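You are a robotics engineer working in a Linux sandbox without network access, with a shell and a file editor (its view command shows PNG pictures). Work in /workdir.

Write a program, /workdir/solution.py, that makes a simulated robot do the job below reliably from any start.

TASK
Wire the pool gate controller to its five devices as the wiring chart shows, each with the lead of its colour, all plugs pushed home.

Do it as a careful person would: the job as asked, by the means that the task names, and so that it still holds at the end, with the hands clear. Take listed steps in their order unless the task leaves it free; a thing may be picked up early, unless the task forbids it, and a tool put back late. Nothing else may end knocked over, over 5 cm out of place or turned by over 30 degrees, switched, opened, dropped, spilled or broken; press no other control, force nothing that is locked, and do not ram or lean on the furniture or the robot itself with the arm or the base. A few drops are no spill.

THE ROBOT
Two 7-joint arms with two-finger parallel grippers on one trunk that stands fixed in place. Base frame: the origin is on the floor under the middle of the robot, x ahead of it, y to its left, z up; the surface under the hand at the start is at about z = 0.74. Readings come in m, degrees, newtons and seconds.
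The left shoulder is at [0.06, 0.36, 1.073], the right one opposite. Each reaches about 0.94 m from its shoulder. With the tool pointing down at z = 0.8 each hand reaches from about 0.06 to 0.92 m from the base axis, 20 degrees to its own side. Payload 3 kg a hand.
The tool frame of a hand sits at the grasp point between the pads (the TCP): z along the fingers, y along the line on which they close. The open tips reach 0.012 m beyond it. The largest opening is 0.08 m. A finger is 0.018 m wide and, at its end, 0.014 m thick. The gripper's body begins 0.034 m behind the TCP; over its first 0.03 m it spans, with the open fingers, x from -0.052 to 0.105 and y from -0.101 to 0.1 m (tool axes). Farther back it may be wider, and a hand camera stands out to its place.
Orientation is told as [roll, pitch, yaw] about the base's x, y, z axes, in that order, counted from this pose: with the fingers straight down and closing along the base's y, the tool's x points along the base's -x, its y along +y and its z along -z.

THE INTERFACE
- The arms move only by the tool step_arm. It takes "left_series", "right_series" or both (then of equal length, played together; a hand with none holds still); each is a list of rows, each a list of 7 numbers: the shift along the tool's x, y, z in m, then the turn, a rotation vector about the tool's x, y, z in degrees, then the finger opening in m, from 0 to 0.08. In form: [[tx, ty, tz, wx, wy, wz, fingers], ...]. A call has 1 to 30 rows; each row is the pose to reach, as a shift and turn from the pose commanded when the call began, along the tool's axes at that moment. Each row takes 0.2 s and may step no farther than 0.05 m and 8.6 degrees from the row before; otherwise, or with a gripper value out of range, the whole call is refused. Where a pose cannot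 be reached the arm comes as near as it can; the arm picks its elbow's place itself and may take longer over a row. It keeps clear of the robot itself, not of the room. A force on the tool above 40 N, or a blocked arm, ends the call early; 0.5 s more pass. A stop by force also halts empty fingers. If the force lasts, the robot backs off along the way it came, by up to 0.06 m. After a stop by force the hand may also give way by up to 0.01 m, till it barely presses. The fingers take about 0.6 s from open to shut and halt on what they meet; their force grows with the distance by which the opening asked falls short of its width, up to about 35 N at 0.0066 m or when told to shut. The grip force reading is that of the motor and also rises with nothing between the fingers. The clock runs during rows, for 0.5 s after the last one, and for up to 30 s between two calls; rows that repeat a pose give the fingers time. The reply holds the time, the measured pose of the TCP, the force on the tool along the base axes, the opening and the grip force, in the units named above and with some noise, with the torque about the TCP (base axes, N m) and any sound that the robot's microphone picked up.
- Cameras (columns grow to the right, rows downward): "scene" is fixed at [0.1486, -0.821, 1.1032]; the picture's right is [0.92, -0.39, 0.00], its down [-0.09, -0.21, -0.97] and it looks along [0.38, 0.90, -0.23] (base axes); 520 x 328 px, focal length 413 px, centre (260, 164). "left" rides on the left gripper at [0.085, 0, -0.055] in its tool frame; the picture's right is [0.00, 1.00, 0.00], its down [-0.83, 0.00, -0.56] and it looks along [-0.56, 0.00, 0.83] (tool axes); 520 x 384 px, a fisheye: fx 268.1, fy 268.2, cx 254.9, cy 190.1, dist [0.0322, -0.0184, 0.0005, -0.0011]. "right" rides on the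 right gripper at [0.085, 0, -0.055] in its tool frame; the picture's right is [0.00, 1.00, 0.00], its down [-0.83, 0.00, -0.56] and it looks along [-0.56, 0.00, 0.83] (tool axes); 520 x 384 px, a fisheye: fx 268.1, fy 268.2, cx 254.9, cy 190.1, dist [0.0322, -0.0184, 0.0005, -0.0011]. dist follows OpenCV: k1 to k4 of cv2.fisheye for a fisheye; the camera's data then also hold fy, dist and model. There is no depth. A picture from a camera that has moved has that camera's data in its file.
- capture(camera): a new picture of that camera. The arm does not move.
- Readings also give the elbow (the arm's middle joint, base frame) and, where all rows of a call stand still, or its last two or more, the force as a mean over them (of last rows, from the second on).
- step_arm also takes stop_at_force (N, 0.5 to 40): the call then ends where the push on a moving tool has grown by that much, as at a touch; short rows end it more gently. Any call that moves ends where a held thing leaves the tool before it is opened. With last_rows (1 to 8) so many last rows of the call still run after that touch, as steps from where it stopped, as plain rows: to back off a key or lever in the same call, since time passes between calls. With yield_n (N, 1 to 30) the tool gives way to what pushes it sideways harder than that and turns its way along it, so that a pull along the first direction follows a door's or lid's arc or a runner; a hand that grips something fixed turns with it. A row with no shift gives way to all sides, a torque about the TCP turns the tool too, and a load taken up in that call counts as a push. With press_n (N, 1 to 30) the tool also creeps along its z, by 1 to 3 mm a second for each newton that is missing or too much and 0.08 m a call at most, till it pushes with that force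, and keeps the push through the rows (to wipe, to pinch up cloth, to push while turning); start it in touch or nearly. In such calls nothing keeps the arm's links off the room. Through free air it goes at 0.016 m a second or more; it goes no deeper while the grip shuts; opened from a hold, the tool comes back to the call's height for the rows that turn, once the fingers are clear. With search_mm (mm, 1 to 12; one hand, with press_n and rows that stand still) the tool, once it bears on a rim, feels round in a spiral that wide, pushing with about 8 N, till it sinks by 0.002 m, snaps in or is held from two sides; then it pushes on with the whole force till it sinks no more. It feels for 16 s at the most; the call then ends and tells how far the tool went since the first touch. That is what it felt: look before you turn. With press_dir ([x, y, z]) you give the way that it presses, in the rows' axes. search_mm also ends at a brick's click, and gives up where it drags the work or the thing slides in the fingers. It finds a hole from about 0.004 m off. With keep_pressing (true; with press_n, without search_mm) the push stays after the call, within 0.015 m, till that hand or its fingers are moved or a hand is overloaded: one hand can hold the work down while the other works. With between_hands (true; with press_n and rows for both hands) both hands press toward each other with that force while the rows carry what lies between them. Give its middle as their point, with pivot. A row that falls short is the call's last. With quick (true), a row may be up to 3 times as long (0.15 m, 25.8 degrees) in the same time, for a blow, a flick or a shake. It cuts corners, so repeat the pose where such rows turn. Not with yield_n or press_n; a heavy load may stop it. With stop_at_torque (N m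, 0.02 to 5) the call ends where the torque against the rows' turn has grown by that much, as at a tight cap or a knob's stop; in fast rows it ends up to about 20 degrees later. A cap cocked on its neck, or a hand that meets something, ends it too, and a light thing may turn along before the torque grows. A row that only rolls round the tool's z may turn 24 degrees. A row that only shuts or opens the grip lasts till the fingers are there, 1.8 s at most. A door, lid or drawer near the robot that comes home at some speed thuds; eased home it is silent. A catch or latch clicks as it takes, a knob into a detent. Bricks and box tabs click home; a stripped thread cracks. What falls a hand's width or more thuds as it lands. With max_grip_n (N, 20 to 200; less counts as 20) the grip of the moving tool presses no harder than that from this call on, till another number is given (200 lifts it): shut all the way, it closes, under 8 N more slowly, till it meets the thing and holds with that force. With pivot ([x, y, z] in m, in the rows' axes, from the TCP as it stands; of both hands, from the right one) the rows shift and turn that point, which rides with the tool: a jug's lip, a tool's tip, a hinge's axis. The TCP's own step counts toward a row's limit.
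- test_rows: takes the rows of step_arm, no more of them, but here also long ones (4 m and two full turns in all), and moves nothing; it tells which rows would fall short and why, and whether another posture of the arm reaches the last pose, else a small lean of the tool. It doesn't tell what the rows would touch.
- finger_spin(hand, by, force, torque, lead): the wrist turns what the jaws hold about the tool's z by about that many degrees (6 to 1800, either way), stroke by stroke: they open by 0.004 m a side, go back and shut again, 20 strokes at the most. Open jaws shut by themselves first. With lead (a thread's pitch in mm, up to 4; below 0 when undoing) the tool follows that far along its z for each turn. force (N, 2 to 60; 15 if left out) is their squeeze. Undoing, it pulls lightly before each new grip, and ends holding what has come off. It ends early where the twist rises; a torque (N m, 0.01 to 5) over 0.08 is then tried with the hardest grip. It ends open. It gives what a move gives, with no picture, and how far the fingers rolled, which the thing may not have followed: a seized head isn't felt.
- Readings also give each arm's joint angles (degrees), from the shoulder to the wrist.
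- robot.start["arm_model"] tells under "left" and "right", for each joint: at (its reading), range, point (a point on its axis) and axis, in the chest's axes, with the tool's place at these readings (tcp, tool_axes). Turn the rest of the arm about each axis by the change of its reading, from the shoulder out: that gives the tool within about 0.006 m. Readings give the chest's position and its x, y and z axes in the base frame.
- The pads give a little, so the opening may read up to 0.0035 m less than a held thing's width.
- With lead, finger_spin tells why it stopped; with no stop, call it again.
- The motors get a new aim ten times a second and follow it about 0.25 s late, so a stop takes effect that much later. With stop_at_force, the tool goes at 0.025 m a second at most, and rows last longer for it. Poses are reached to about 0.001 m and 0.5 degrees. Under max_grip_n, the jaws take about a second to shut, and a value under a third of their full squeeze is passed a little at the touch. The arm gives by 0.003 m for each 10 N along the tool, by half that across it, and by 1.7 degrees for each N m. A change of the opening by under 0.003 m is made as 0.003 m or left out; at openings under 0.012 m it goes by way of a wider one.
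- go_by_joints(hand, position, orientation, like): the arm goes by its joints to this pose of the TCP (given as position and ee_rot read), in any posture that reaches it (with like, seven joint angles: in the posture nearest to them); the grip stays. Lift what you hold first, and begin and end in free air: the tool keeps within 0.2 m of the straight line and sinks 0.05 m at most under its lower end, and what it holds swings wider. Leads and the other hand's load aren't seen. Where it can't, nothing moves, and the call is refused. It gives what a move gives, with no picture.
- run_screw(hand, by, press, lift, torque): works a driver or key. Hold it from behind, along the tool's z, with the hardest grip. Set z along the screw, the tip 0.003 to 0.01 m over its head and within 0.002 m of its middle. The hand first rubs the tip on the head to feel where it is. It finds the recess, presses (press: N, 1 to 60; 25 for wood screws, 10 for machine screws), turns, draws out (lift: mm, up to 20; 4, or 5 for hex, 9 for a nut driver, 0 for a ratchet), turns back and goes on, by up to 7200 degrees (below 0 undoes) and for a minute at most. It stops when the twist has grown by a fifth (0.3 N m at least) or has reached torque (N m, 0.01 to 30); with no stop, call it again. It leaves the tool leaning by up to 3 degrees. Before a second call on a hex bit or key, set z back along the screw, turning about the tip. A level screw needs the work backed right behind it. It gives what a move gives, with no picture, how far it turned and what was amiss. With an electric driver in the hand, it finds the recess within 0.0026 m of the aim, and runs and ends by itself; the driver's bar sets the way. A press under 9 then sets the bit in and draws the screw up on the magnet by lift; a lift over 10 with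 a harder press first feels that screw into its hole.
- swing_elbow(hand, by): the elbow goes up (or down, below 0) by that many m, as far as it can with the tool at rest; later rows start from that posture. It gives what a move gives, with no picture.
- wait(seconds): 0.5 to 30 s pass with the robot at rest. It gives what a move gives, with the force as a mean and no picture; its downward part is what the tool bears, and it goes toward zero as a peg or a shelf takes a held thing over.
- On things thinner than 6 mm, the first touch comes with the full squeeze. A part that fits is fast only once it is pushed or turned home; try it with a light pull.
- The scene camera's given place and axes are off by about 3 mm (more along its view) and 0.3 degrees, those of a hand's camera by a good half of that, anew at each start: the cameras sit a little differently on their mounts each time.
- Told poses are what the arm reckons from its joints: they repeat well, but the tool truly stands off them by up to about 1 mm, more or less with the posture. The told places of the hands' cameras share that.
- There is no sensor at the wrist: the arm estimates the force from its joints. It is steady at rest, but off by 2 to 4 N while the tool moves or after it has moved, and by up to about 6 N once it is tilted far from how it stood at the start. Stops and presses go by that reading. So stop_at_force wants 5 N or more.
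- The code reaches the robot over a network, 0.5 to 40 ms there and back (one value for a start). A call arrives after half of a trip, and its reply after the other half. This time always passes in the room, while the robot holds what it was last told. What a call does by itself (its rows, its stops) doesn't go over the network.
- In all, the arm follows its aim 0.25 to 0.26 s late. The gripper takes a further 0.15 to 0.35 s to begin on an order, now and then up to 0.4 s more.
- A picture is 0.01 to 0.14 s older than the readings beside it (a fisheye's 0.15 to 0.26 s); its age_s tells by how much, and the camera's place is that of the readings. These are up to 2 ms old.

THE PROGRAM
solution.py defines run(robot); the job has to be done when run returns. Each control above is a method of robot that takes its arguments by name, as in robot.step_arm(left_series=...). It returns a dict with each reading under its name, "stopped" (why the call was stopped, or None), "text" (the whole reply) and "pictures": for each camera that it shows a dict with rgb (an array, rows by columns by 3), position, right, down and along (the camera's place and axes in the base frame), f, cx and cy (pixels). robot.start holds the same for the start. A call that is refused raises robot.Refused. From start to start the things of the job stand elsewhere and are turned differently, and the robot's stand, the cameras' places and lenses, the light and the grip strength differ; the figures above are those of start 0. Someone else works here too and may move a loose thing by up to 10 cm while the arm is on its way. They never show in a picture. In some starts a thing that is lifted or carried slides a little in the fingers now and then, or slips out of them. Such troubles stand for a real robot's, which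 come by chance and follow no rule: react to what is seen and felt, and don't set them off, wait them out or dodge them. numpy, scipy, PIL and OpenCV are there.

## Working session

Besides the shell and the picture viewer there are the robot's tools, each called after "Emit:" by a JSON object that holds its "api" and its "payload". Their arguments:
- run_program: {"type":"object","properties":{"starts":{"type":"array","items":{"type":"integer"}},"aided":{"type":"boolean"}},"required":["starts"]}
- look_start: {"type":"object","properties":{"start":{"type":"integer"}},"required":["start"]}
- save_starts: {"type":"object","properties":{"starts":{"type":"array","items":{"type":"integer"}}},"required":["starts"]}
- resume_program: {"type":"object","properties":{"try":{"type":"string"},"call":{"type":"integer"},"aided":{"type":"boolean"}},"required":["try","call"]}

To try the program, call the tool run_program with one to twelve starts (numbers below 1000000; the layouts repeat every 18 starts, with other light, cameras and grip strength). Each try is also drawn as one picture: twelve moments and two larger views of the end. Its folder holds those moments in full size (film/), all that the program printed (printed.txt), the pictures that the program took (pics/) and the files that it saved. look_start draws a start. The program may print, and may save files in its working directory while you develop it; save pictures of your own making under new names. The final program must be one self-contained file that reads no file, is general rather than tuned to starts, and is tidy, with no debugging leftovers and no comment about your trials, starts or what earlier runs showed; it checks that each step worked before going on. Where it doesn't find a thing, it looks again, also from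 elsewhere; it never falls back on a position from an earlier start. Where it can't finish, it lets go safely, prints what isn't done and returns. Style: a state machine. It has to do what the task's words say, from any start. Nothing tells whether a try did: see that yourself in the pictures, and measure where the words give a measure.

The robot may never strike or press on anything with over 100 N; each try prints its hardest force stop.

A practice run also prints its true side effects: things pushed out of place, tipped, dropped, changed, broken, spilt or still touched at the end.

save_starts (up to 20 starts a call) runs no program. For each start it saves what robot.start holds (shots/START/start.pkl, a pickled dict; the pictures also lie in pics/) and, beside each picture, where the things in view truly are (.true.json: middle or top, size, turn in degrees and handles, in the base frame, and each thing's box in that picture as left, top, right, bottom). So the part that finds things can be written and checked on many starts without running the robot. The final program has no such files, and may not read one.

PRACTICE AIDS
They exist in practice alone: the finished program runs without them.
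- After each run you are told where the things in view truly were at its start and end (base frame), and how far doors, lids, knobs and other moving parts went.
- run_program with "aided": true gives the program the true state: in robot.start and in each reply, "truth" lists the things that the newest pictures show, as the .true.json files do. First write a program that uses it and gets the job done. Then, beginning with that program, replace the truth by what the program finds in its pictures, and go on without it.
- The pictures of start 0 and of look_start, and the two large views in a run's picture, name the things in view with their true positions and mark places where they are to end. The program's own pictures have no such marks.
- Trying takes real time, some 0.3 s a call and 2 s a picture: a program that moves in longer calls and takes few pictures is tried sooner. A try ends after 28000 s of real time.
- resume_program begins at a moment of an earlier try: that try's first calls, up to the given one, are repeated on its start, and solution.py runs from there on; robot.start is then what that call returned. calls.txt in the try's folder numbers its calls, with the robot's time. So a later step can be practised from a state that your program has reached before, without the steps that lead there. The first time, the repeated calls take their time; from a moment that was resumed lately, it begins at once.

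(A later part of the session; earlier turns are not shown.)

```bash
    return [Hold(plug, plug.points([-reach, 0, 0]), plug.yaw, reach, way + skew, lean, gap,
                 opening_for(0.015, 0.024, skew, play), abs(skew) / 40 + way / 400 + abs(lean - WORK_LEAN) / 100
                 + 30 * gap + 30 * (0.0065 - play) + 15 * abs(reach - GRIP_BACK))
            for reach, lean, way, skew, gap, play in itertools.product(
                reaches, leans, ways, (0, -8, 8, -16, 16), (0.0015, 0.006), (0.0065, 0.0035))]


def working_holds(plug):
    """Holds from which a plug can be pushed into its socket."""
    return body_holds(plug, [GRIP_BACK], [WORK_LEAN], [0])


def moving_holds(plug):
    """Holds, on the body or the cable, by which a plug can be brought elsewhere."""
    holds = body_holds(plug, [GRIP_BACK, -0.004], [WORK_LEAN, 15.0], [0, 180])
    run = -BOOT_END + np.r_[0, np.cumsum(np.linalg.norm(np.diff(plug.cable, axis=0), axis=1))]
    for k in range(2, len(plug.cable) - 2, 2):
        towards = plug.cable[k - 2] - plug.cable[k + 2]
        along = np.degrees(np.arctan2(towards[1], towards[0]))
        cost = 0.2 + 4 * run[k] + 0.8 * (run[k] > SHORT_REACH)
        holds += [Hold(plug, plug.cable[k], along, run[k], way + skew, lean, 0.0008,
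                       opening_for(0.0045, 0.008, skew, 0.005), cost + abs(skew) / 150 + way / 300)
                  for lean, way, skew in itertools.product((WORK_LEAN, 42.0), (0, 180), (0, -20, 20, -40, 40, -55, 55))]
    return holds


class Scene:
    """The loose plugs that some pictures show, and the ways to take and lay them."""

    def __init__(self, pictures, seated):
        self.plan, self.relief, self.plugs = Plan(pictures, seated), Relief(seated), []
        self.seated, self.missing = set(seated), []
        for colour, (port, device, _) in CHART.items():
            sockets = [name for name in (device, port) if name not in seated]
            plugs = self.plan.find_plugs(colour)[:len(sockets)] if sockets else []
            plugs.sort(key=lambda plug: -plug.place[1] * SOCKETS[device][0])
            if len(plugs) < len(sockets):
                self.missing.append(colour)
                sockets.sort(key=lambda name: sum(abs(SOCKETS[name][0] - plug.place[1]) for plug in plugs))
            for plug, socket in zip(plugs, sockets):
                plug.socket, plug.cable = socket, self.plan.trace_cable(plug)
            self.plugs += plugs
        self.any_cable = np.max(list(self.plan.cables.values()), axis=0)
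        self.foreign = {colour: np.max([layer for other, layer in self.plan.cables.items() if other != colour], axis=0)
                        for colour in TINTS}

    def _present(self, layer, place, yaw, along, across):
        """How surely, from 0 to 1, a layer shows something in a patch."""
        points = place + np.array([[x, y, 0.0] for x in along for y in across]) @ np.array(
            [heading(yaw), heading(yaw + 90), UP])
        return np.clip(2.5 * self.plan.read(layer, points).max() - 0.5, 0, 1)

    def burden(self, plug):
        """Cost of the cables that lie over or under a plug."""
        present = functools.partial(self._present, self.foreign[plug.colour], plug.place, plug.yaw)
        length = np.arange(-0.022, 0.026, 0.003)
        return (1.5 * present(length, [-0.002, 0.002])
                + 0.7 * min(present(length, [-0.0095, -0.012]), present(length, [0.0095, 0.012])))

    def clutter(self, hold):
        """Cost of what the fingers would land on or catch."""
        plug, half = hold.plug, hold.opening / 2
        present = functools.partial(self._present, place=hold.place, yaw=hold.yaw, along=(-0.003, 0.0015, 0.006))
        beneath = np.outer([-1, 1], half + np.linspace(0.0, 0.015, 6)).ravel()
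        cables = max(present(self.foreign[plug.colour] if hold.on_body else self.any_cable, across=beneath),
                     present(self.foreign[plug.colour], across=np.linspace(-half, half, 9)))
        cost = cables * (0.25 if hold.gap > 0.005 else 2.0)
        if not hold.on_body:
            cost += 3 * (1 - present(self.plan.cables[plug.colour], across=[-0.002, 0.0, 0.002]))
        fingers = np.vstack([finger_points(hold.opening), finger_points(0.0)]) @ hold.facing.T + hold.place
        for other in self.plugs:
            if np.linalg.norm(other.place - hold.place) < 0.09 and not (other is plug and hold.on_body):
                own = (fingers - other.place) @ other.axes
                if min(box_distance(own, -BODY_HALF, BODY_HALF).min(),
                       box_distance(own, [-0.027, -0.004, -0.01], [0.026, 0.004, 0.004]).min()) < 0.0025:
                    cost += 4.0
        return cost

    def best_hold(self, holds, arms, extra=lambda hold: 0.0):
        """The cheapest of the holds that one of the arms can take, or None."""
        holds, best = sorted(holds, key=lambda hold: hold.cost), None
        for hold in holds:
            if best and hold.cost >= best.cost:
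                break
            if not self.relief.admits(hold.place, hold.facing, hold.opening):
                continue
            hold.cost += self.clutter(hold) + extra(hold)
            if not best or hold.cost < best.cost:
                hold.arm = able_arm(arms, hold.place, hold.facing)
                best = hold if hold.arm else best
        return best

    def slack_to(self, plug, place, reach=0.0):
        """Cable to spare if the lead is held at a place, `reach` behind a plug."""
        anchors = [socket_place(name) for name in self.seated if SOCKETS[name][1] == plug.colour]
        return min((LEAD_SPAN - reach - np.linalg.norm(place - anchor) for anchor in anchors), default=1.0)

    def lay_route(self, hold, start, arms):
        """Poses that lead from `start` to a free spot where one of the arms can take the held plug, or None."""
        plug, crowded = hold.plug, Relief(SOCKETS, 0.012)
        others = np.reshape([other.place for other in self.plugs if other is not plug], (-1, 3))
        anchor = plug.cable[-1] if len(plug.cable) > 20 else plug.place - 0.2 * heading(plug.yaw)
        spots = []
        for x, y, yaw in itertools.product(np.arange(-0.11, -0.225, -0.015), np.arange(-0.48, 0.49, 0.02),
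                                           range(-100, 101, 20)):
            place = np.array([x, y, BODY_HALF[2]])
            rear = place - (hold.reach + 0.04) * heading(yaw)
            if (np.linalg.norm(place - start[0]) > 0.26 or rear[0] < -0.245
                    or self.slack_to(plug, rear, hold.reach + 0.02) < 0):
                continue
            trail = np.linspace(rear, anchor, 12)
            lead = np.degrees(np.arctan2(*(rear - anchor)[1::-1]))
            spots.append((3 * np.clip(1 - np.linalg.norm(others - place, axis=1) / 0.07, 0, 1).sum()
                          + np.clip(1 - np.linalg.norm(others[:, None] - trail, axis=2).min(1) / 0.04, 0, 1).sum()
                          + 0.6 * self._present(self.foreign[plug.colour], place, yaw,
                                                np.arange(-0.025, 0.026, 0.005), [-0.01, -0.005, 0, 0.005, 0.01])
                          + 0.7 * (wrap(yaw - lead) / 90) ** 2 + 2 * np.linalg.norm(place - plug.place)
                          + 3 * max(0.0, -0.19 - rear[0]), place, yaw))
        spare = None
        for _, place, yaw in sorted(spots, key=lambda spot: spot[0]):
            end = hold.laying(place, yaw)
            out = np.r_[min(start[0][0], -0.11), start[0][1:]], start[1]
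            route = [out, (end[0] + LAY_RISE * UP, end[1]), end]
            spin = turn_between(start[1], end[1])
            if (np.linalg.norm(spin) > 110 or not self.relief.admits(*end, hold.opening) or not all(
                    self.relief.admits(out[0] + share * (route[1][0] - out[0]), turn_by(share * spin) @ start[1], 0.015)
                    for share in (0.25, 0.5, 0.75))):
                continue
            ready = place - GRIP_BACK * heading(yaw) + 0.009 * UP, camera_ahead(WORK_LEAN, yaw)
            if (crowded.admits(*ready, 0.028) or not spare) and hold.arm.reaches(*end):
                if crowded.admits(*ready, 0.028) and able_arm(arms, *ready):
                    return route
                spare = spare or route
        return spare


def able_arm(arms, place, facing):
    """The arm that reaches a pose; the one on that side if both do."""
    return next((arm for arm in sorted(arms, key=lambda arm: -arm.side * place[1]) if arm.reaches(place, facing)), None)


def is_free(plug, relief, arms):
    """Whether the fixed things let one of the arms take a plug by a working hold."""
    return any(relief.admits(hold.place, hold.facing, hold.opening) and able_arm(arms, hold.place, hold.facing)
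               for hold in working_holds(plug)[::4])
E
cat > src/f_job.py <<'E'


# ----------------------------------------------------------------- the job

AHEAD = np.array([1.0, 0.0, 0.0])
PARK = 0.35
FREE_HEIGHT = 0.19
HOVER = 0.07
CARRY_HEIGHT = 0.095
GAPS = {"left": 0.152, "right": -0.152}
RAKE_LEAN = 42.0
MOST_ACTIONS = 70


def require(done, what):
    if not done:
        raise Trouble(what)


def tip_length(colour):
    return TIPS[CHART[colour][2]][2]


def seated_plug(name, out=0.0):
    """The plug as it stands in a socket, or `out` short of home."""
    return Plug(SOCKETS[name][1], socket_place(name) - (BODY_HALF[0] + out) * AHEAD, np.eye(3))


def working_place(plug, rise=0.009):
    return plug.points([-GRIP_BACK, 0.0, rise])


class Job:
    """The state machine.  Each state does one step, checks it and returns the next state."""

    def __init__(self, robot):
        self.robot = robot
        self.arms = {hand: Arm(robot, hand) for hand in HANDS}
        self.arm = self.arms["left"]
        self.seated, self.tries, self.failed = set(), collections.Counter(), []
        self.servers, self.pictures, self.scene = {}, [], None
        self.hold, self.purpose, self.socket, self.held = None, None, None, None
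        self.actions, self.pushes, self.inspected = 0, 0, False

    def run(self):
        state = self.locate
        while state:
            try:
                state = self.step(state)
            except (Trouble, self.robot.Refused) as trouble:
                print(f"{state.__name__}: {trouble}")
                state = self.finish if state == self.recover or not self.servers else self.recover

    def step(self, state):
        return state()

    # -- looking

    def locate(self):
        """Find the panel, then measure it and the cameras' mounts from close by."""
        for x, y, lean in ((0.42, 0.26, 8), (0.38, 0.18, 14), (0.42, 0.34, 2)):
            for arm in self.arms.values():
                arm.glide((np.array([x, y * arm.side, 1.07]), camera_behind(lean, 0)))
            panel, score = find_panel([arm.look() for arm in self.arms.values()])
            if score > 0.4:
                break
        require(score > 0.4, "the pictures do not show the panel")
        for arm in self.arms.values():
            arm.settle(arm.mount, panel)
            arm.swing(*outlook(PARK * arm.side))
        views = []
        for further in (0.0, 0.03):
            for arm in self.arms.values():
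                for eye, facing in (([-0.19, 0.05, 0.22], camera_behind(0, 0)),
                                    ([-0.14, 0.17, 0.25], camera_ahead(34, 70 * arm.side)),
                                    ([-0.19, 0.30, 0.22], camera_behind(0, 0))):
                    arm.swing(*camera_at((np.array(eye) + [0.0, further, 0.0]) * [1, arm.side, 1], facing))
                    views.append(arm.look())
                arm.swing(*outlook(PARK * arm.side))
            panel, mounts, sightings = calibrate(views, panel, 0.0003)
            if sightings >= 14:
                break
        require(sightings >= 8, "the pictures do not show the sockets")
        for arm in self.arms.values():
            arm.settle(mounts[arm.hand], panel)
        for name in SOCKETS:
            self.servers[name] = [arm for arm in self.arms.values() if all(
                arm.reaches(working_place(seated_plug(name, out)), WORK_FACING) for out in (-0.01, 0.06))]
        return self.survey

    def survey(self):
        """Look over the table; where a plug is not seen, look again from lower down."""
        if any("pop" in arm.heard for arm in self.arms.values()) or len(self.seated) == len(SOCKETS):
            return self.inspect
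        other = self.arms["right" if self.arm.hand == "left" else "left"]
        self.pictures = (self.look_from(other, [PARK]) + self.look_from(self.arm, [0.0, PARK]))
        self.scene = Scene(self.pictures, self.seated)
        if self.scene.missing:
            for arm in self.arms.values():
                self.pictures += self.look_from(arm, [0.12, 0.26, 0.48], 0.22)
            self.scene = Scene(self.pictures, self.seated)
        return self.choose

    def look_from(self, arm, places, height=0.27):
        pictures = []
        self.rise(arm)
        for y in places:
            arm.swing(*outlook(y * arm.side, height))
            pictures.append(Picture(arm.look()))
        if places[-1] != PARK:
            arm.swing(*outlook(PARK * arm.side))
        return pictures

    def gap_at(self, name, picture):
        """How far a picture shows the plug in a socket to be from home; None if it shows none."""
        plug, support = fit_plug([picture], seated_plug(name, 0.002), np.array([5, 1, 0.5, 1, 1, 2]),
                                 (0.008, 0.003, 0.001))
        return -plug.points(BODY_HALF * AHEAD)[0] if support > 0.35 else None

    def look_at_socket(self, name):
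        """Look down on a socket and return its plug's gap."""
        self.arm = able_arm(self.servers[name], working_place(seated_plug(name)), WORK_FACING) or self.servers[name][0]
        for aside in (0.0, 0.02, -0.02):
            self.approach(working_place(seated_plug(name, 0.035)) + [0.0, aside, 0.045], WORK_FACING, 0.05, True)
            gap = self.gap_at(name, Picture(self.arm.look()))
            if gap is not None:
                return gap
        return None

    def inspect(self):
        """See that every plug which was pushed home still is."""
        for arm in self.arms.values():
            arm.heard.clear()
        for name in sorted(self.seated, key=lambda name: -SOCKETS[name][0]):
            gap = self.look_at_socket(name)
            if gap is None or gap > 0.0015:
                self.seated.remove(name)
                self.socket = name
                return self.survey if gap is None else self.reseat
        return self.finish if len(self.seated) == len(SOCKETS) else self.survey

    # -- choosing

    def choose(self):
        """First bring out the plugs that lie too near the panel, then plug in the easiest."""
        self.actions += 1
        scene, options = self.scene, []
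        stuck = [plug for plug in scene.plugs if not is_free(plug, scene.relief, self.servers[plug.socket])]
        for plug in scene.plugs:
            wait = 0.0 if plug in stuck or not stuck else 4.0
            hold = None if plug in stuck else self.best_hold(scene, plug, "plug in", self.arms.values())
            if hold:
                options.append((hold.cost + scene.burden(plug) + self.order_cost(plug, stuck) + wait, "plug in", hold))
            if not wait and (plug in stuck or not is_free(plug, Relief(SOCKETS), self.servers[plug.socket])
                             or not hold or hold.cost + scene.burden(plug) > 1.0):
                hold = self.best_hold(scene, plug, "move", self.arms.values())
                if hold:
                    options.append((hold.cost + (0.0 if stuck else 1.5) + 2 * (plug.place[0] + 0.25), "move", hold))
        options = [(cost + 0.6 * self.tries[purpose, hold.plug.socket], purpose, hold) for cost, purpose, hold in options]
        for hand, y in GAPS.items():
            if any(plug.place[1] * y > 0 for plug in stuck) and all(
                    abs(SOCKETS[name][0] - y) > 0.115 for name in self.seated):
                in_mouth = any(np.linalg.norm(plug.place - [-0.01, y, 0.0]) < 0.04 for plug in scene.plugs)
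                options.append((2.4 + 0.8 * self.tries["rake", hand] + 1.5 * in_mouth, "rake", hand))
        if not options or self.actions > MOST_ACTIONS:
            return self.finish
        _, self.purpose, choice = min(options, key=lambda option: option[0])
        if self.purpose == "rake":
            self.arm = self.arms[choice]
            return self.rake
        self.hold, self.arm, self.socket = choice, choice.arm, choice.plug.socket
        self.tries[self.purpose, self.socket] += 1
        return self.take

    def order_cost(self, plug, stuck):
        """Device ends and flat tips go first, unless they would bar the way to another plug."""
        after = Relief(self.seated | {plug.socket})
        barred = any(not is_free(other, after, self.servers[other.socket]) for other in self.scene.plugs
                     if other is not plug and other not in stuck)
        early = plug.socket in PORTS and CHART[plug.colour][1] not in self.seated
        return 3.0 * barred + 0.8 * early + 0.1 * (CHART[plug.colour][2] != "flat")

    def best_hold(self, scene, plug, purpose, arms, near=None):
        def failed_before(hold):
            return sum(np.linalg.norm(hold.place - place) < 0.012 and abs(wrap(hold.yaw - yaw)) < 12
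                       for place, yaw in self.failed)

        if purpose == "plug in":
            holds, arms = working_holds(plug), [arm for arm in arms if arm in self.servers[self.socket_of(plug, near)]]
        else:
            holds = moving_holds(plug)
        if near:
            holds = [hold for hold in holds
                     if np.linalg.norm(hold.place - near.place) < 0.04 and abs(wrap(hold.yaw - near.yaw)) < 45]
        return scene.best_hold(holds, arms, failed_before)

    def socket_of(self, plug, near):
        return near.plug.socket if near else plug.socket

    # -- moving about

    def rise(self, arm):
        """Bring a hand up over the housings and away from the board."""
        if arm.place[2] < FREE_HEIGHT - 0.06:
            top = np.r_[min(arm.place[0], -0.09), arm.place[1], FREE_HEIGHT]
            arm.glide((np.r_[arm.place[:2], max(arm.place[2], 0.09)], arm.facing), (top, arm.facing), opening=0.06)

    def make_room(self, *poses):
        """Park the other hand clear of the poses that this one is to take."""
        other = self.arms["right" if self.arm.hand == "left" else "left"]
        furthest = max(other.side * (place - back * facing[:, 2])[1] for place, facing in poses for back in (0.0, 0.25))
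        place, facing = outlook(other.side * max(PARK, furthest + 0.28))
        if other.side * (place - other.place)[1] > 0.01 or other.place[2] < place[2] - 0.02:
            self.rise(other)
            other.swing(place, facing)

    def approach(self, place, facing, opening, directly=False):
        """Come to a pose from above; `directly` allows a level move from a like pose."""
        arm = self.arm
        self.make_room((place, facing))
        if not (directly and np.linalg.norm(turn_between(arm.facing, facing)) < 5 and abs(arm.place[2] - place[2]) < 0.01):
            self.rise(arm)
            require(arm.swing(np.r_[min(place[0], -0.09), place[1], FREE_HEIGHT], facing), "no way over the place")
        require(arm.glide((place, facing), opening=opening), "no way down to the place")

    # -- freeing plugs

    def rake(self):
        """Reach behind the leads in a gap between the housings and draw them out."""
        arm, facing = self.arm, camera_ahead(RAKE_LEAN, 0)
        depth = min(0.085 + 0.035 * self.tries["rake", arm.hand], 0.19)
        self.tries["rake", arm.hand] += 1
        inside = np.array([-0.001, GAPS[arm.hand], tcp_height(RAKE_LEAN, 0.001)])
        mouth = inside + 0.003 * UP
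        self.approach(mouth - 0.1 * facing[:, 2], facing, 0.0)
        require(arm.glide((mouth - 0.025 * facing[:, 2], facing), hold=2), "no way into the gap")
        arm.glide((mouth, facing), (inside, facing), stride=0.005, stop_at_force=8)
        arm.glide((np.r_[-0.02, inside[1], arm.place[2]], facing), (inside - depth * AHEAD, facing), stride=0.015)
        arm.shift([0.004, 0.0, 0.03])
        return self.survey

    def take(self):
        """Look at the plug from above, then close the jaws on it or on its cable."""
        arm, planned = self.arm, self.hold
        self.failed.append((planned.place, planned.yaw))
        self.make_room((planned.place, planned.facing), (socket_place(self.socket), WORK_FACING))
        self.approach(planned.place + HOVER * UP, planned.facing, 0.06)
        close = Picture(arm.look())
        self.scene = Scene([close] + self.pictures, self.seated)
        same = [plug for plug in self.scene.plugs if plug.colour == planned.plug.colour
                and np.linalg.norm(plug.place - planned.plug.place) < 0.012]
        require(same, "the plug is not where it was")
        plug = same[0]
        if planned.reach < SHORT_REACH:
            fitted, support = fit_plug([close], plug, np.array([3, 3, 0.3, 0.5, 0.5, 6]))
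            require(support > 0.3, "the plug is not where it was")
            plug.place, plug.axes, plug.yaw = fitted.place, fitted.axes, fitted.yaw
        self.failed.pop()
        hold = self.best_hold(self.scene, plug, self.purpose, [arm], planned)
        self.failed.append((hold.place, hold.yaw) if hold else (planned.place, planned.yaw))
        require(hold, "no hold on the plug")
        self.hold = hold
        require(arm.glide((hold.place + HOVER * UP, hold.facing), (hold.place + 0.02 * UP, hold.facing),
                          opening=hold.opening, hold=2), "no way down to the plug")
        arm.glide((hold.place, hold.facing), stride=0.005, stop_at_force=9)
        require(arm.place[2] < hold.place[2] + 0.004, "a finger came down on something")
        width = arm.grip(0.0)
        require(width > (0.008 if hold.on_body else 0.001), "the jaws closed on nothing")
        self.failed.pop()
        if self.purpose == "plug in" and abs(width - 0.0142) < 0.0015:
            return self.carry
        require(arm.shift(LAY_RISE * UP, stride=0.015), "the lead did not come up")
        return self.lay if hold.reach < SHORT_REACH else self.draw

    def draw(self):
        """Pull a cable, held far from its plug, away from the panel."""
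        arm, hold = self.arm, self.hold
        away = hold.place - hold.plug.place
        direction = 0.6 * away * [1, 1, 0] / np.linalg.norm(away) - AHEAD
        ends = [arm.place + length * direction / np.linalg.norm(direction) for length in np.arange(0.16, -0.001, -0.01)]
        end = next((end for end in ends if end[0] > -0.215 and self.scene.slack_to(hold.plug, end, hold.reach) > 0),
                   arm.place)
        self.make_room((end, arm.facing))
        arm.glide((end, arm.facing), stride=0.02)
        return self.put_down

    def lay(self):
        """Bring the held plug to a free spot on the table."""
        arm = self.arm
        route = self.scene.lay_route(self.hold, (arm.place, arm.facing), self.servers[self.socket])
        require(route, "no free spot for the plug")
        self.make_room(*route)
        require(arm.glide(*route[:-1], stride=0.025), "the lead did not come along")
        return self.put_down

    def put_down(self):
        arm = self.arm
        arm.glide((np.r_[arm.place[:2], self.hold.place[2] + 0.002], arm.facing), stride=0.005, stop_at_force=8)
        arm.grip(0.026 if self.hold.on_body else 0.016)
        arm.shift(0.05 * UP, stride=0.02)
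        return self.survey

    # -- plugging in

    def carry(self):
        """Lift the plug, turn it to the panel and bring it before its socket."""
        arm, hold = self.arm, self.hold
        lying = Plug(hold.plug.colour, np.r_[(hold.place + GRIP_BACK * heading(hold.yaw))[:2], BODY_HALF[2]],
                     turn("z", hold.yaw))
        self.held = Plug(lying.colour, (lying.place - hold.place) @ hold.facing, hold.facing.T @ lying.axes)
        before = working_place(seated_plug(self.socket, tip_length(lying.colour) + 0.04))
        lifted = np.r_[hold.place[:2], CARRY_HEIGHT]
        turned = np.array([-0.115, lifted[1] + np.clip(before[1] - lifted[1], -0.08, 0.08), CARRY_HEIGHT])
        require(arm.glide((lifted, hold.facing), stride=0.02), "the plug did not come up")
        require(arm.glide((np.r_[min(lifted[0], -0.115), lifted[1:]], hold.facing), (turned, WORK_FACING),
                          (np.r_[before[:2], CARRY_HEIGHT], WORK_FACING), stride=0.03), "the plug did not come along")
        self.pushes = 0
        return self.aim

    def tool_pose(self, out):
        """Pose of the hand that has the held plug's body `out` from the face, in line with its socket."""
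        facing = self.held.axes.T
        return seated_plug(self.socket, out).place - facing @ self.held.place, facing

    def aim(self):
        """See how the plug sits in the jaws."""
        arm, colour = self.arm, self.held.colour
        require(arm.glide(self.tool_pose(tip_length(colour) + 0.02), stride=0.02), "no way to the socket")
        picture = Picture(arm.look())
        require(arm.read("grip_width") > 0.008, "the plug has slipped out")
        guess = Plug(colour, arm.place + arm.facing @ self.held.place, arm.facing @ self.held.axes)
        plug, support = fit_plug([picture], guess, np.array([4, 0.4, 1.5, 0.5, 3, 1.5]), (0.006, 0.003, 0.001))
        if support < 0.35 or np.linalg.norm(turn_between(plug.axes, arm.facing @ WORK_FACING.T)) > 10:
            return self.withdraw
        self.held = Plug(colour, (plug.place - arm.place) @ arm.facing, arm.facing.T @ plug.axes)
        if CHART[colour][2] == "flat" and not tip_is_level(picture, plug):
            return self.roll
        return self.push

    def push(self):
        """Feel for the socket and press until the plug snaps home."""
        arm, length = self.arm, tip_length(self.held.colour)
        self.pushes += 1
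        arm.heard.discard("snap")
        arm.glide(self.tool_pose(length + 0.012), self.tool_pose(length + 0.003), stride=0.005, stop_at_force=10)
        arm.press(AHEAD, 20, search_mm=6)
        if "snap" not in arm.heard and self.tool_pose(0.004)[0][0] < arm.place[0]:
            arm.press(AHEAD, 28)
        if "snap" in arm.heard or self.tool_pose(0.001)[0][0] < arm.place[0]:
            return self.release
        arm.shift(-0.025 * AHEAD, stride=0.005)
        if arm.read("grip_width") < 0.008:
            return self.release
        return self.aim if self.pushes < 2 else self.withdraw

    def release(self):
        """Let go, and see that the plug stays home."""
        arm = self.arm
        arm.grip(0.026)
        arm.shift([-0.02, 0.0, 0.035], stride=0.02)
        arm.glide((working_place(seated_plug(self.socket, 0.035)) + 0.045 * UP, WORK_FACING))
        gap = self.look_at_socket(self.socket)
        if gap is None:
            return self.survey
        if gap > 0.0015 or "snap" not in arm.heard and not self.tries["reseat", self.socket]:
            return self.reseat
        self.seated.add(self.socket)
        return self.survey

    def reseat(self):
        """Take a plug that stands in its socket and press it again."""
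        arm, name = self.arm, self.socket
        self.tries["reseat", name] += 1
        self.actions += 1
        gap = self.look_at_socket(name)
        if gap is None or self.tries["reseat", name] > 4:
            return self.survey
        place = working_place(seated_plug(name, gap))
        arm.glide((place + [-0.015, 0.0, 0.025], WORK_FACING), opening=0.026, hold=2)
        arm.glide((place, WORK_FACING), stride=0.005, stop_at_force=9)
        arm.grip(0.0)
        arm.heard.discard("snap")
        arm.press(AHEAD, 26)
        return self.release

    def withdraw(self):
        """Back away from the socket, to lay the plug down and take it afresh."""
        arm = self.arm
        arm.glide((np.r_[-0.08, arm.place[1:]], arm.facing), (np.r_[-0.115, arm.place[1], CARRY_HEIGHT], WORK_FACING))
        return self.lay

    def roll(self):
        """Tip a flat plug that lies on its side over by a quarter turn, low over a free spot."""
        arm = self.arm
        self.withdraw()
        route = self.scene.lay_route(self.hold, (arm.place, arm.facing), self.servers[self.socket])
        require(route, "no free spot for the plug")
        place, facing = route[-1]
        along = facing @ WORK_FACING.T @ AHEAD
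        way = -np.sign(np.cross(along, UP) @ AHEAD or 1.0)
        self.make_room(*route)
        arm.glide(route[0], (place + 0.06 * UP, facing), (place + 0.06 * UP, turn_by(55 * way * along) @ facing))
        arm.grip(0.04)
        arm.shift(0.06 * UP)
        return self.survey

    # -- ending

    def recover(self):
        """Set down whatever is held, let go and start again from a survey."""
        arm = self.arm
        self.actions += 1
        if arm.opening == 0 and arm.read("grip_width") > 0.001 and arm.place[2] > 0.03:
            arm.glide((np.r_[min(arm.place[0], -0.125), arm.place[1:]], arm.facing))
            arm.glide((np.r_[arm.place[:2], 0.024], arm.facing), stride=0.005, stop_at_force=8)
        arm.grip(max(arm.opening, min(0.08, arm.read("grip_width") + 0.012)))
        arm.shift(0.04 * UP)
        return self.survey if self.actions <= MOST_ACTIONS else self.finish

    def finish(self):
        """Take the hands clear and say how far the job got."""
        for arm in self.arms.values() if self.servers else ():
            self.rise(arm)
            arm.swing(*outlook(PARK * arm.side))
        undone = [f"{colour} lead at {name}" for name, (_, colour) in SOCKETS.items() if name not in self.seated]
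        print("Not plugged in: " + ", ".join(undone) if undone else "All ten plugs are home.")


def run(robot):
    Job(robot).run()
E
cat > dev2.py <<'E'
import traceback
def say(*a):
    print(*a, file=SPY.log, flush=True); print(SPY.n,*a, file=STORY, flush=True)
def hs(h): return f"{h.arm.hand[0] if h.arm else '-'} {h.plug.colour}->{h.plug.socket} at{(h.plug.place[:2]*1000).round().astype(int).tolist()} y{h.plug.yaw:.0f} reach{h.reach*1000:.0f} hy{h.yaw} l{h.lean:.0f} g{h.gap*1000:.0f} o{h.opening*1000:.0f} c{h.cost:.1f}"
_fit=fit_plug; LAST={}
def fit_plug(pictures,guess,*a):
    r=_fit(pictures,guess,*a); LAST['fit']=(guess,)+r; return r
class DevJob(Job):
    k=0
    def step(s,state):
        name=state.__name__; t=_time.process_time()
        try: nxt=state()
        except (Trouble,s.robot.Refused) as e:
            say('!',name,e); raise
        except Exception:
            say(traceback.format_exc()); raise
        if name=='choose':
            what='finish' if nxt==s.finish else 'rake '+s.arm.hand if s.purpose=='rake' else s.purpose+' '+hs(s.hold)
            say(f'#{s.k}',what,'missing' if s.scene.missing else '',*s.scene.missing)
            ex=[] if s.purpose=='rake' or nxt==s.finish else [[s.hold.place-heading(s.hold.yaw+90)*(s.hold.opening/2+.014),s.hold.place+heading(s.hold.yaw+90)*(s.hold.opening/2+.014)]]
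            cv2.imwrite(f'plan{s.k:02d}.png',draw_plan(s.scene.plan,s.scene.plugs,1.0,ex)); s.k+=1
        if name=='take': say('  took',hs(s.hold)[-38:],'w',s.arm.read('grip_width'))
        if name=='lay': say('  laid',(s.arm.place[:2]*1000).round(),round(np.degrees(np.arctan2(s.arm.facing[1,2],s.arm.facing[0,2]))))
        if name=='aim':
            g,p,sup=LAST['fit']; say('  aim',((p.place-g.place)*1000).round(1),turn_between(g.axes,p.axes).round(1),round(sup,2),nxt.__name__)
        if name=='push': say('  push',((s.arm.place-s.tool_pose(0)[0])*1000).round(1),s.arm.heard,nxt.__name__)
        if name in('release','inspect','reseat'): say('  '+name,nxt.__name__,len(s.seated))
        return nxt
    def gap_at(s,name,picture):
        g=Job.gap_at(s,name,picture); say('    gap',name,None if g is None else round(g*1000,1),round(LAST['fit'][2],2)); return g
def run(robot):
    global SPY,STORY
    SPY=Spy(robot); STORY=open('story.txt','w'); j=DevJob(SPY); SPY.arms=j.arms
    j.run(); print('actions',j.actions,'calls',SPY.n,'clock',SPY.last['clock'])
E
echo 'cat src/[a-f]_*.py dev.py "$@" > solution.py' > mk.sh; sh mk.sh dev2.py
cat > t11.py <<'E'
from ld import *
import types
PP=pickle.load(open('pp.pkl','rb'))
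exec(open('dev2.py').read().split('def hs')[1].split('\n')[0].join(['def hs','']))
for r in SURV[:int(sys.argv[1])]:
    st=pickle.load(open(f"shots/{r.split('start')[1]}/start.pkl",'rb'))
    V=views(r); P,M,n=calibrate(V[2:],Frame(*PP[r]),0.0003)
    for v in V: v.settle(M[v.hand],P)
    j=Job(types.SimpleNamespace(start=st))
    for a in j.arms.values(): a.settle(M[a.hand],P)
    for name in SOCKETS: j.servers[name]=[arm for arm in j.arms.values() if all(arm.reaches(working_place(seated_plug(name, out)), WORK_FACING) for out in (-0.01, 0.06))]
    t=time.time(); j.scene=Scene([Picture(v) for v in V[2:]],set()); t1=time.time(); nx=j.choose(); t2=time.time()
    print(r[-7:],P.origin[:2].round(2),''.join('B' if len(v)==2 else v[0].hand[0] if v else '-' for v in j.servers.values()),j.scene.missing,j.purpose,j.arm.hand if j.purpose=='rake' else hs(j.hold),round(t1-t,1),round(t2-t1,1))
    if j.purpose=='move' and j.hold.reach<SHORT_REACH:
        ro=j.scene.lay_route(j.hold,(j.hold.place+LAY_RISE*UP,j.hold.facing),j.servers[j.socket]); print('   ',ro and (ro[-1][0].round(3),round(np.degrees(np.arctan2(ro[-1][1][1,2],ro[-1][1][0,2])))),round(time.time()-t2,1))
E
python t11.py 13
```

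```text
_start0 [0.6  0.05] BBlBrBBBBB [] move l red->power supply at[-63, 236] y82 reach59 hy32 l35 g1 o23 c0.7 2.1 0.3
    (array([-0.175,  0.102,  0.016]), 100) 0.2
_start1 [0.75 0.  ] rBlBrBrBlB [] move r green->exit button at[-105, -361] y-87 reach71 hy-77 l35 g1 o14 c0.5 2.1 0.3
    (array([-0.158, -0.23 ,  0.016]), -100) 0.1
_start2 [ 0.7 -0. ] BBlBrBrBBB [] move l red->power supply at[-75, 211] y92 reach59 hy42 l35 g1 o23 c0.7 2.0 0.2
    (array([-0.145,  0.122,  0.016]), 100) 0.2
_start3 [0.75 0.05] BBlBrBrBlB [] move l red->power supply at[-60, 178] y87 reach143 hy37 l35 g1 o23 c1.8 2.0 0.3
_start4 [ 0.71 -0.  ] BBlBrBrBBB [] move l blue->card reader at[-102, 434] y97 reach8 hy97 l15 g2 o28 c0.2 1.9 0.2
    (array([-0.139,  0.412,  0.015]), 100) 0.1
_start5 [0.6  0.05] BBlBrBBBBB [] move r red->POWER at[-94, -361] y-96 reach59 hy-41 l42 g1 o23 c0.7 2.0 0.2
    (array([-0.13 , -0.402,  0.016]), -100) 0.1
_start6 [0.65 0.15] BBlBBBBBlB [] move l blue->card reader at[-78, 400] y82 reach47 hy52 l35 g1 o18 c0.5 1.9 0.2
    (array([-0.132,  0.374,  0.016]), 100) 0.1
_start7 [0.7  0.15] BllBBBBBlB [] move l red->power supply at[-68, 240] y92 reach59 hy42 l42 g1 o23 c0.7 2.0 0.3
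    (array([-0.16 ,  0.262,  0.016]), 100) 0.2
_start9 [0.75 0.05] BBlBrBrBlB [] move l red->power supply at[-109, 159] y109 reach8 hy109 l15 g2 o28 c0.2 2.0 0.2
    (array([-0.184,  0.132,  0.015]), 100) 0.2
start10 [0.66 0.05] BBlBrBBBBB [] move r orange->gate strike at[-89, -158] y-83 reach47 hy-63 l35 g1 o18 c0.5 2.0 0.1
    (array([-0.177,  0.026,  0.016]), -100) 0.2
start11 [0.8 0.1] BlllrBrBlB [] move r orange->gate strike at[-95, -162] y-85 reach47 hy-65 l35 g1 o18 c0.5 1.9 0.2
    (array([-0.133, -0.154,  0.016]), -80) 0.2
start12 [ 0.65 -0.05] BBlBrBrBBB [] move l red->power supply at[-62, 325] y91 reach71 hy41 l42 g1 o23 c0.8 1.9 0.2
    (array([-0.203,  0.27 ,  0.016]), 100) 0.2
start26 [ 0.7  -0.05] rBlBrBrBBB [] move l yellow->NETWORK at[-71, 437] y92 reach-4 hy92 l15 g2 o28 c0.4 1.9 0.2
    (array([-0.216,  0.384,  0.015]), 100) 0.1
```

Emit:
{"api": "run_program", "payload": {"starts": [1,2,4,5]}}

```text
start 1: the program ran to its end; ended at 2498 s after 1768 calls; force stops 0; side effects: none; picture: runs/017_start1/film.png
truly, at the start (base frame, m): blue gate lead middle [0.608, 0.047, 0.743]; blue plug middle [0.603, 0.333, 0.747], turned 0.0 degrees; blue plug middle [0.608, -0.237, 0.747], turned -176.0 degrees; red gate lead middle [0.73, -0.016, 0.743]; red plug middle [0.726, 0.27, 0.747], turned 1.0 degrees; red plug middle [0.734, -0.301, 0.747], turned -179.0 degrees; green gate lead middle [0.616, -0.082, 0.744]; green plug middle [0.547, 0.189, 0.747], turned 6.0 degrees; green plug middle [0.649, -0.362, 0.747], turned -177.0 degrees; orange gate lead middle [0.659, 0.039, 0.743]; orange plug middle [0.67, 0.325, 0.747], turned -3.0 degrees; orange plug middle [0.649, -0.246, 0.747], turned 178.0 degrees; yellow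 gate lead middle [0.639, 0.129, 0.744]; yellow plug middle [0.671, 0.414, 0.747], turned -13.0 degrees; yellow plug middle [0.573, -0.148, 0.747], turned 157.0 degrees
truly, at the end (base frame, m): blue gate lead middle [0.624, 0.173, 0.758]; blue plug middle [0.742, 0.215, 0.79], turned -90.0 degrees; blue plug middle [0.567, -0.033, 0.748], turned 109.0 degrees; red gate lead middle [0.65, 0.167, 0.759]; red plug middle [0.741, 0.335, 0.79], turned -179.0 degrees; red plug middle [0.738, 0.045, 0.789], turned 89.0 degrees; green gate lead middle [0.631, -0.06, 0.76]; green plug middle [0.743, 0.09, 0.79], turned -60.0 degrees; green plug middle [0.743, -0.21, 0.79], turned -90.0 degrees; orange gate lead middle [0.643, -0.09, 0.758]; orange plug middle [0.683, -0.059, 0.747], turned -115.0 degrees; orange plug middle [0.739, -0.294, 0.79], turned -93.0 degrees; yellow gate lead middle [0.631, -0.181, 0.757]; yellow plug middle [0.742, 0.0, 0.79], turned -90.0 degrees; yellow plug middle [0.742, -0.375, 0.79], turned -90.0 degrees
take: the plug is not where it was
lay: the lead did not come along
carry: the plug did not come along
take: the plug is not where it was
take: the plug is not where it was
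take: the plug is not where it was
carry: the plug did not come along
take: the plug is not where it was
aim: no way to the socket
Not plugged in: blue lead at READER
actions 71 calls 1768 clock 2497.8

start 2: the program ran to its end; ended at 986 s after 751 calls; force stops 0; side effects: none; picture: runs/017_start2/film.png
truly, at the start (base frame, m): blue gate lead middle [0.681, 0.042, 0.743]; blue plug middle [0.679, 0.33, 0.747], turned 0.0 degrees; blue plug middle [0.682, -0.245, 0.747], turned -180.0 degrees; red gate lead middle [0.639, -0.074, 0.743]; red plug middle [0.63, 0.212, 0.747], turned 2.0 degrees; red plug middle [0.649, -0.36, 0.747], turned -178.0 degrees; green gate lead middle [0.491, -0.079, 0.743]; green plug middle [0.467, 0.208, 0.747], turned 5.0 degrees; green plug middle [0.516, -0.366, 0.747], turned -175.0 degrees; orange gate lead middle [0.579, -0.032, 0.743]; orange plug middle [0.586, 0.254, 0.747], turned -1.0 degrees; orange plug middle [0.572, -0.318, 0.747], turned 179.0 degrees; yellow gate lead middle [0.511, 0.088, 0.743]; yellow plug middle [0.528, 0.375, 0.747], turned -4.0 degrees; yellow plug middle [0.479, -0.197, 0.748], turned 169.0 degrees
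truly, at the end (base frame, m): blue gate lead middle [0.612, 0.047, 0.781]; blue plug middle [0.692, 0.215, 0.79], turned -90.0 degrees; blue plug middle [0.692, -0.089, 0.79], turned -93.0 degrees; red gate lead middle [0.637, 0.168, 0.786]; red plug middle [0.691, 0.335, 0.79], turned -90.0 degrees; red plug middle [0.69, 0.044, 0.79], turned -86.0 degrees; green gate lead middle [0.597, -0.083, 0.77]; green plug middle [0.693, 0.09, 0.79], turned -90.0 degrees; green plug middle [0.693, -0.21, 0.79], turned -90.0 degrees; orange gate lead middle [0.62, -0.106, 0.781]; orange plug middle [0.69, -0.044, 0.79], turned -93.0 degrees; orange plug middle [0.69, -0.295, 0.791], turned -91.0 degrees; yellow gate lead middle [0.627, -0.149, 0.769]; yellow plug middle [0.692, 0.0, 0.79], turned -91.0 degrees; yellow plug middle [0.693, -0.374, 0.79], turned -91.0 degrees
Not plugged in: yellow lead at NETWORK
actions 28 calls 751 clock 986.3

start 4: the program ran to its end; ended at 2550 s after 1885 calls; force stops 0; side effects: none; picture: runs/017_start4/film.png
truly, at the start (base frame, m): blue gate lead middle [0.631, 0.15, 0.743]; blue plug middle [0.602, 0.436, 0.747], turned 6.0 degrees; blue plug middle [0.661, -0.136, 0.747], turned -174.0 degrees; red gate lead middle [0.607, -0.069, 0.744]; red plug middle [0.657, 0.21, 0.747], turned -3.0 degrees; red plug middle [0.538, -0.343, 0.747], turned 174.0 degrees; green gate lead middle [0.592, -0.11, 0.744]; green plug middle [0.571, 0.176, 0.747], turned 1.0 degrees; green plug middle [0.628, -0.396, 0.747], turned -174.0 degrees; orange gate lead middle [0.591, 0.021, 0.744]; orange plug middle [0.633, 0.302, 0.748], turned -8.0 degrees; orange plug middle [0.562, -0.26, 0.747], turned -175.0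 degrees; yellow gate lead middle [0.509, 0.094, 0.743]; yellow plug middle [0.496, 0.381, 0.747], turned 3.0 degrees; yellow plug middle [0.521, -0.193, 0.747], turned -177.0 degrees
truly, at the end (base frame, m): blue gate lead middle [0.574, 0.082, 0.757]; blue plug middle [0.692, 0.215, 0.79], turned -90.0 degrees; blue plug middle [0.692, -0.089, 0.79], turned -90.0 degrees; red gate lead middle [0.573, 0.158, 0.758]; red plug middle [0.69, 0.335, 0.79], turned -89.0 degrees; red plug middle [0.691, 0.045, 0.79], turned -89.0 degrees; green gate lead middle [0.584, -0.033, 0.758]; green plug middle [0.693, 0.09, 0.79], turned -91.0 degrees; green plug middle [0.693, -0.21, 0.79], turned -90.0 degrees; orange gate lead middle [0.583, -0.117, 0.761]; orange plug middle [0.691, -0.044, 0.79], turned -91.0 degrees; orange plug middle [0.691, -0.295, 0.79], turned -90.0 degrees; yellow gate lead middle [0.54, -0.006, 0.753]; yellow plug middle [0.692, 0.001, 0.79], turned -92.0 degrees; yellow plug middle [0.626, 0.062, 0.751], turned -35.0 degrees
take: the jaws closed on nothing
aim: no way to the socket
Not plugged in: yellow lead at NETWORK
actions 71 calls 1885 clock 2550.3

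start 5: the program ran to its end; ended at 2445 s after 1860 calls; force stops 0; side effects: none; picture: runs/017_start5/film.png
truly, at the start (base frame, m): blue gate lead middle [0.458, 0.105, 0.743]; blue plug middle [0.456, 0.393, 0.747], turned 0.0 degrees; blue plug middle [0.46, -0.182, 0.747], turned -180.0 degrees; red gate lead middle [0.547, -0.028, 0.743]; red plug middle [0.572, 0.256, 0.747], turned -6.0 degrees; red plug middle [0.511, -0.31, 0.747], turned 174.0 degrees; green gate lead middle [0.397, -0.022, 0.744]; green plug middle [0.411, 0.264, 0.749], turned -8.0 degrees; green plug middle [0.397, -0.31, 0.747], turned 179.0 degrees; orange gate lead middle [0.534, 0.12, 0.743]; orange plug middle [0.516, 0.405, 0.747], turned 3.0 degrees; orange plug middle [0.559, -0.165, 0.748], turned -177.0 degrees; yellow gate lead middle [0.401, 0.115, 0.743]; yellow plug middle [0.38, 0.401, 0.747], turned 5.0 degrees; yellow plug middle [0.422, -0.17, 0.747], turned -174.0 degrees
truly, at the end (base frame, m): blue gate lead middle [0.475, 0.142, 0.762]; blue plug middle [0.592, 0.265, 0.79], turned -91.0 degrees; blue plug middle [0.592, -0.04, 0.79], turned -90.0 degrees; red gate lead middle [0.518, 0.195, 0.766]; red plug middle [0.591, 0.385, 0.79], turned -90.0 degrees; red plug middle [0.591, 0.095, 0.79], turned -141.0 degrees; green gate lead middle [0.502, -0.066, 0.76]; green plug middle [0.593, 0.14, 0.79], turned -89.0 degrees; green plug middle [0.593, -0.16, 0.79], turned -90.0 degrees; orange gate lead middle [0.426, -0.205, 0.751]; orange plug middle [0.487, -0.24, 0.75], turned 103.0 degrees; orange plug middle [0.59, -0.245, 0.788], turned -90.0 degrees; yellow gate lead middle [0.505, -0.103, 0.76]; yellow plug middle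 [0.592, 0.051, 0.79], turned -91.0 degrees; yellow plug middle [0.592, -0.324, 0.79], turned -91.0 degrees
take: no way over the place
take: no way over the place
aim: no way to the socket
aim: no way to the socket
aim: no way to the socket
aim: no way to the socket
aim: no way to the socket
aim: no way to the socket
aim: no way to the socket
aim: no way to the socket
aim: no way to the socket
aim: no way to the socket
aim: no way to the socket
Not plugged in: green lead at exit button, yellow lead at network box, yellow lead at NETWORK, orange lead at gate strike, blue lead at card reader
actions 71 calls 1860 clock 2445.3
```

```bash
cd /workdir; cut -c1-110 runs/017_start2/story.txt | head -130
```

```text
43 #0 move l red->power supply at[-74, 211] y92 reach59 hy40 l35 g1 o23 c0.7 
51   took  212] y92 reach59 hy44 l35 g1 o23 c0.7 w 0.0027
52   laid [-145.  122.] 100
66 #1 rake left 
85 #2 move l blue->card reader at[-30, 318] y65 reach59 hy25 l35 g1 o23 c0.7 
93   took  317] y65 reach59 hy30 l35 g1 o23 c0.7 w 0.0027
94   laid [-205.  382.] 100
109 #3 move l blue->READER at[-55, -104] y-75 reach143 hy-55 l35 g1 o18 c1.7 
119   took 4] y-74 reach131 hy-59 l42 g1 o18 c1.7 w 0.0014
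135 #4 rake right 
154 #5 move r red->POWER at[-52, -373] y-75 reach71 hy-22 l42 g1 o23 c0.8 
163   took 72] y-76 reach59 hy-26 l35 g1 o23 c0.7 w 0.0022
164   laid [-210. -382.] -80
179 #6 plug in r orange->gate strike at[-133, -318] y-91 reach8 hy-91 l35 g2 o28 c0.0 
186   took 318] y-91 reach8 hy-91 l35 g2 o28 c0.0 w 0.0143
191   aim [-1.3 -1.3  5.2] [ 0.  -4.7 -0.1] 0.91 push
194   push [-29.   -0.9   6.7] set() aim
197   aim [-0.5  0.3 -0.8] [ -0.  -14.1   0.8] 1.0 withdraw
199   laid [-184. -112.] -100
213 #7 plug in l blue->card reader at[-224, 489] y100 reach8 hy100 l35 g2 o28 c0.0 
220   took 487] y100 reach8 hy100 l35 g2 o28 c0.0 w 0.0143
225   aim [ 0.7 -0.8  0.2] [-0.1  0.2  0.3] 0.96 push
227   push [-0.3 -0.3  0.7] {'snap'} release
233     gap card reader 1.3 0.97
233   release survey 1
245 #8 plug in r blue->READER at[-117, -62] y-81 reach8 hy-81 l35 g2 o28 c0.0 
253   took -61] y-78 reach8 hy-78 l35 g2 o28 c0.0 w 0.0143
258   aim [-0.2 -1.3  1.7] [-0.1  0.6 -0.4] 0.9 push
260   push [-0.6 -0.1  0.7] {'snap'} release
266     gap READER 1.3 0.97
266   release survey 2
277 #9 plug in r yellow->network box at[-226, -194] y-97 reach8 hy-97 l35 g6 o28 c0.4 
284   took 193] y-97 reach8 hy-97 l35 g6 o28 c0.4 w 0.0142
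289   aim [-0.4 -1.   0.3] [ 0.   0.4 -0.5] 0.95 push
291   push [0.  0.  1.8] {'snap'} release
297     gap network box 1.7 0.97
297   release reseat 2
300     gap network box 1.6 0.97
304   reseat release 2
310     gap network box 1.6 0.97
310   release reseat 2
313     gap network box 1.5 0.97
317   reseat release 2
323     gap network box 1.5 0.97
323   release survey 3
336 #10 plug in r green->exit button at[-184, -365] y-82 reach8 hy-82 l35 g2 o28 c0.0 
343   took 364] y-81 reach8 hy-81 l35 g2 o28 c0.0 w 0.0144
348   aim [-1.4 -1.1  0.5] [-0.1 -0.2 -0.7] 0.83 push
350   push [-1.6 -0.4  0.5] {'snap'} release
356     gap exit button 1.4 0.79
356   release survey 4
368 #11 plug in l green->EXIT at[-236, 188] y96 reach8 hy96 l35 g2 o28 c0.0 
375   took , 188] y96 reach8 hy96 l35 g2 o28 c0.0 w 0.0144
380   aim [-0.5 -0.8  0.2] [-0.   0.6  0.1] 0.78 push
382   push [-0.4  0.1  0.8] {'snap'} release
388     gap EXIT -0.0 0.92
388   release survey 5
399 #12 plug in r red->POWER at[-222, -417] y-103 reach8 hy-103 l35 g2 o28 c0.0 
406   took 6] y-103 reach8 hy-103 l35 g2 o28 c0.0 w 0.0143
411   aim [-0.4 -1.2 -0.1] [ 0.  -0.2 -0.5] 1.0 push
413   push [ 0.7 -0.3  0.5] {'snap'} release
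424     gap POWER 0.2 0.92
424   release survey 6
435 #13 plug in l red->power supply at[-173, 103] y108 reach8 hy108 l35 g6 o28 c0.4 
442   took 103] y108 reach8 hy108 l35 g6 o28 c0.4 w 0.0145
447   aim [-0.3 -1.3  3.1] [-0.1 -3.8 -0.2] 0.97 push
449   push [ 0.9 -0.6 -1.6] {'snap'} release
455     gap power supply 0.4 0.9
455   release survey 7
467 #14 move l orange->STRIKE at[-107, 251] y92 reach8 hy-88 l35 g6 o22 c0.7 
475   took  251] y92 reach8 hy-88 l35 g6 o28 c0.9 w 0.0142
476   laid [-154.  292.] -80
490 #15 plug in r orange->gate strike at[-128, 54] y61 reach8 hy61 l35 g6 o28 c0.4 
498   took 8, 54] y61 reach8 hy61 l35 g6 o28 c0.4 w 0.0142
503   aim [ 0.5 -0.8  1.5] [ 0.   0.2 -0.3] 0.97 push
505   push [-0.6  0.4  2.3] {'snap'} release
511     gap gate strike 1.4 0.84
511   release survey 8
523 #16 plug in l yellow->NETWORK at[-176, 100] y125 reach8 hy125 l35 g2 o28 c0.0 
530   took  99] y125 reach8 hy125 l35 g2 o28 c0.0 w 0.0144
535   aim [ 1.7 -1.2  0.4] [-0.1 -0.4 -1.2] 0.95 push
537   push [-0.1 -0.8  0.4] {'snap'} release
543     gap NETWORK 1.6 0.95
543   release reseat 8
546     gap NETWORK 1.5 0.97
550   reseat release 8
556     gap NETWORK 1.8 0.97
556   release reseat 8
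559     gap NETWORK 1.5 0.95
563   reseat release 8
569     gap NETWORK 1.5 0.95
569   release survey 9
580 #17 plug in l orange->STRIKE at[-110, 185] y98 reach8 hy90 l35 g6 o32 c0.6 
587   took , 185] y98 reach8 hy90 l35 g6 o32 c0.6 w 0.0142
592   aim [ 0.7 -1.2  2.1] [-0.1  0.5 -0.5] 0.66 push
594   push [-0.4 -0.5  0.8] {'snap', 'pop'} release
605     gap STRIKE 0.3 0.91
605   release survey 10
613     gap power supply None 0.0
616     gap power supply None 0.0
619     gap power supply None 0.0
619   inspect survey 9
631 #18 plug in l red->power supply at[-170, 239] y-144 reach8 hy-144 l35 g2 o28 c0.0 
638   took 0] y-144 reach8 hy-144 l35 g2 o28 c0.0 w 0.0144
643   aim [-1.7 -1.2  1.2] [-0.   1.4 -0.4] 0.58 push
645   push [ 0.1 -0.6  1.3] {'snap'} release
651     gap power supply -0.1 0.85
651   release survey 10
654     gap power supply 0.0 0.85
657     gap card reader 2.8 0.98
657   inspect reseat 9
660     gap card reader 2.7 0.97
664   reseat release 9
670     gap card reader 1.3 0.97
670   release survey 10
673     gap power supply -0.0 0.83
676     gap card reader 1.0 0.97
679     gap EXIT 0.0 0.92
682     gap POWER 0.8 0.92
685     gap NETWORK 1.6 0.95
685   inspect reseat 9
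688     gap NETWORK 1.7 0.94
692   reseat release 9
698     gap NETWORK 1.6 0.97
698   release reseat 9
701     gap NETWORK 1.5 0.95
705   reseat release 9
711     gap NETWORK 1.7 0.97
711   release reseat 9
714     gap NETWORK 1.5 0.95
```

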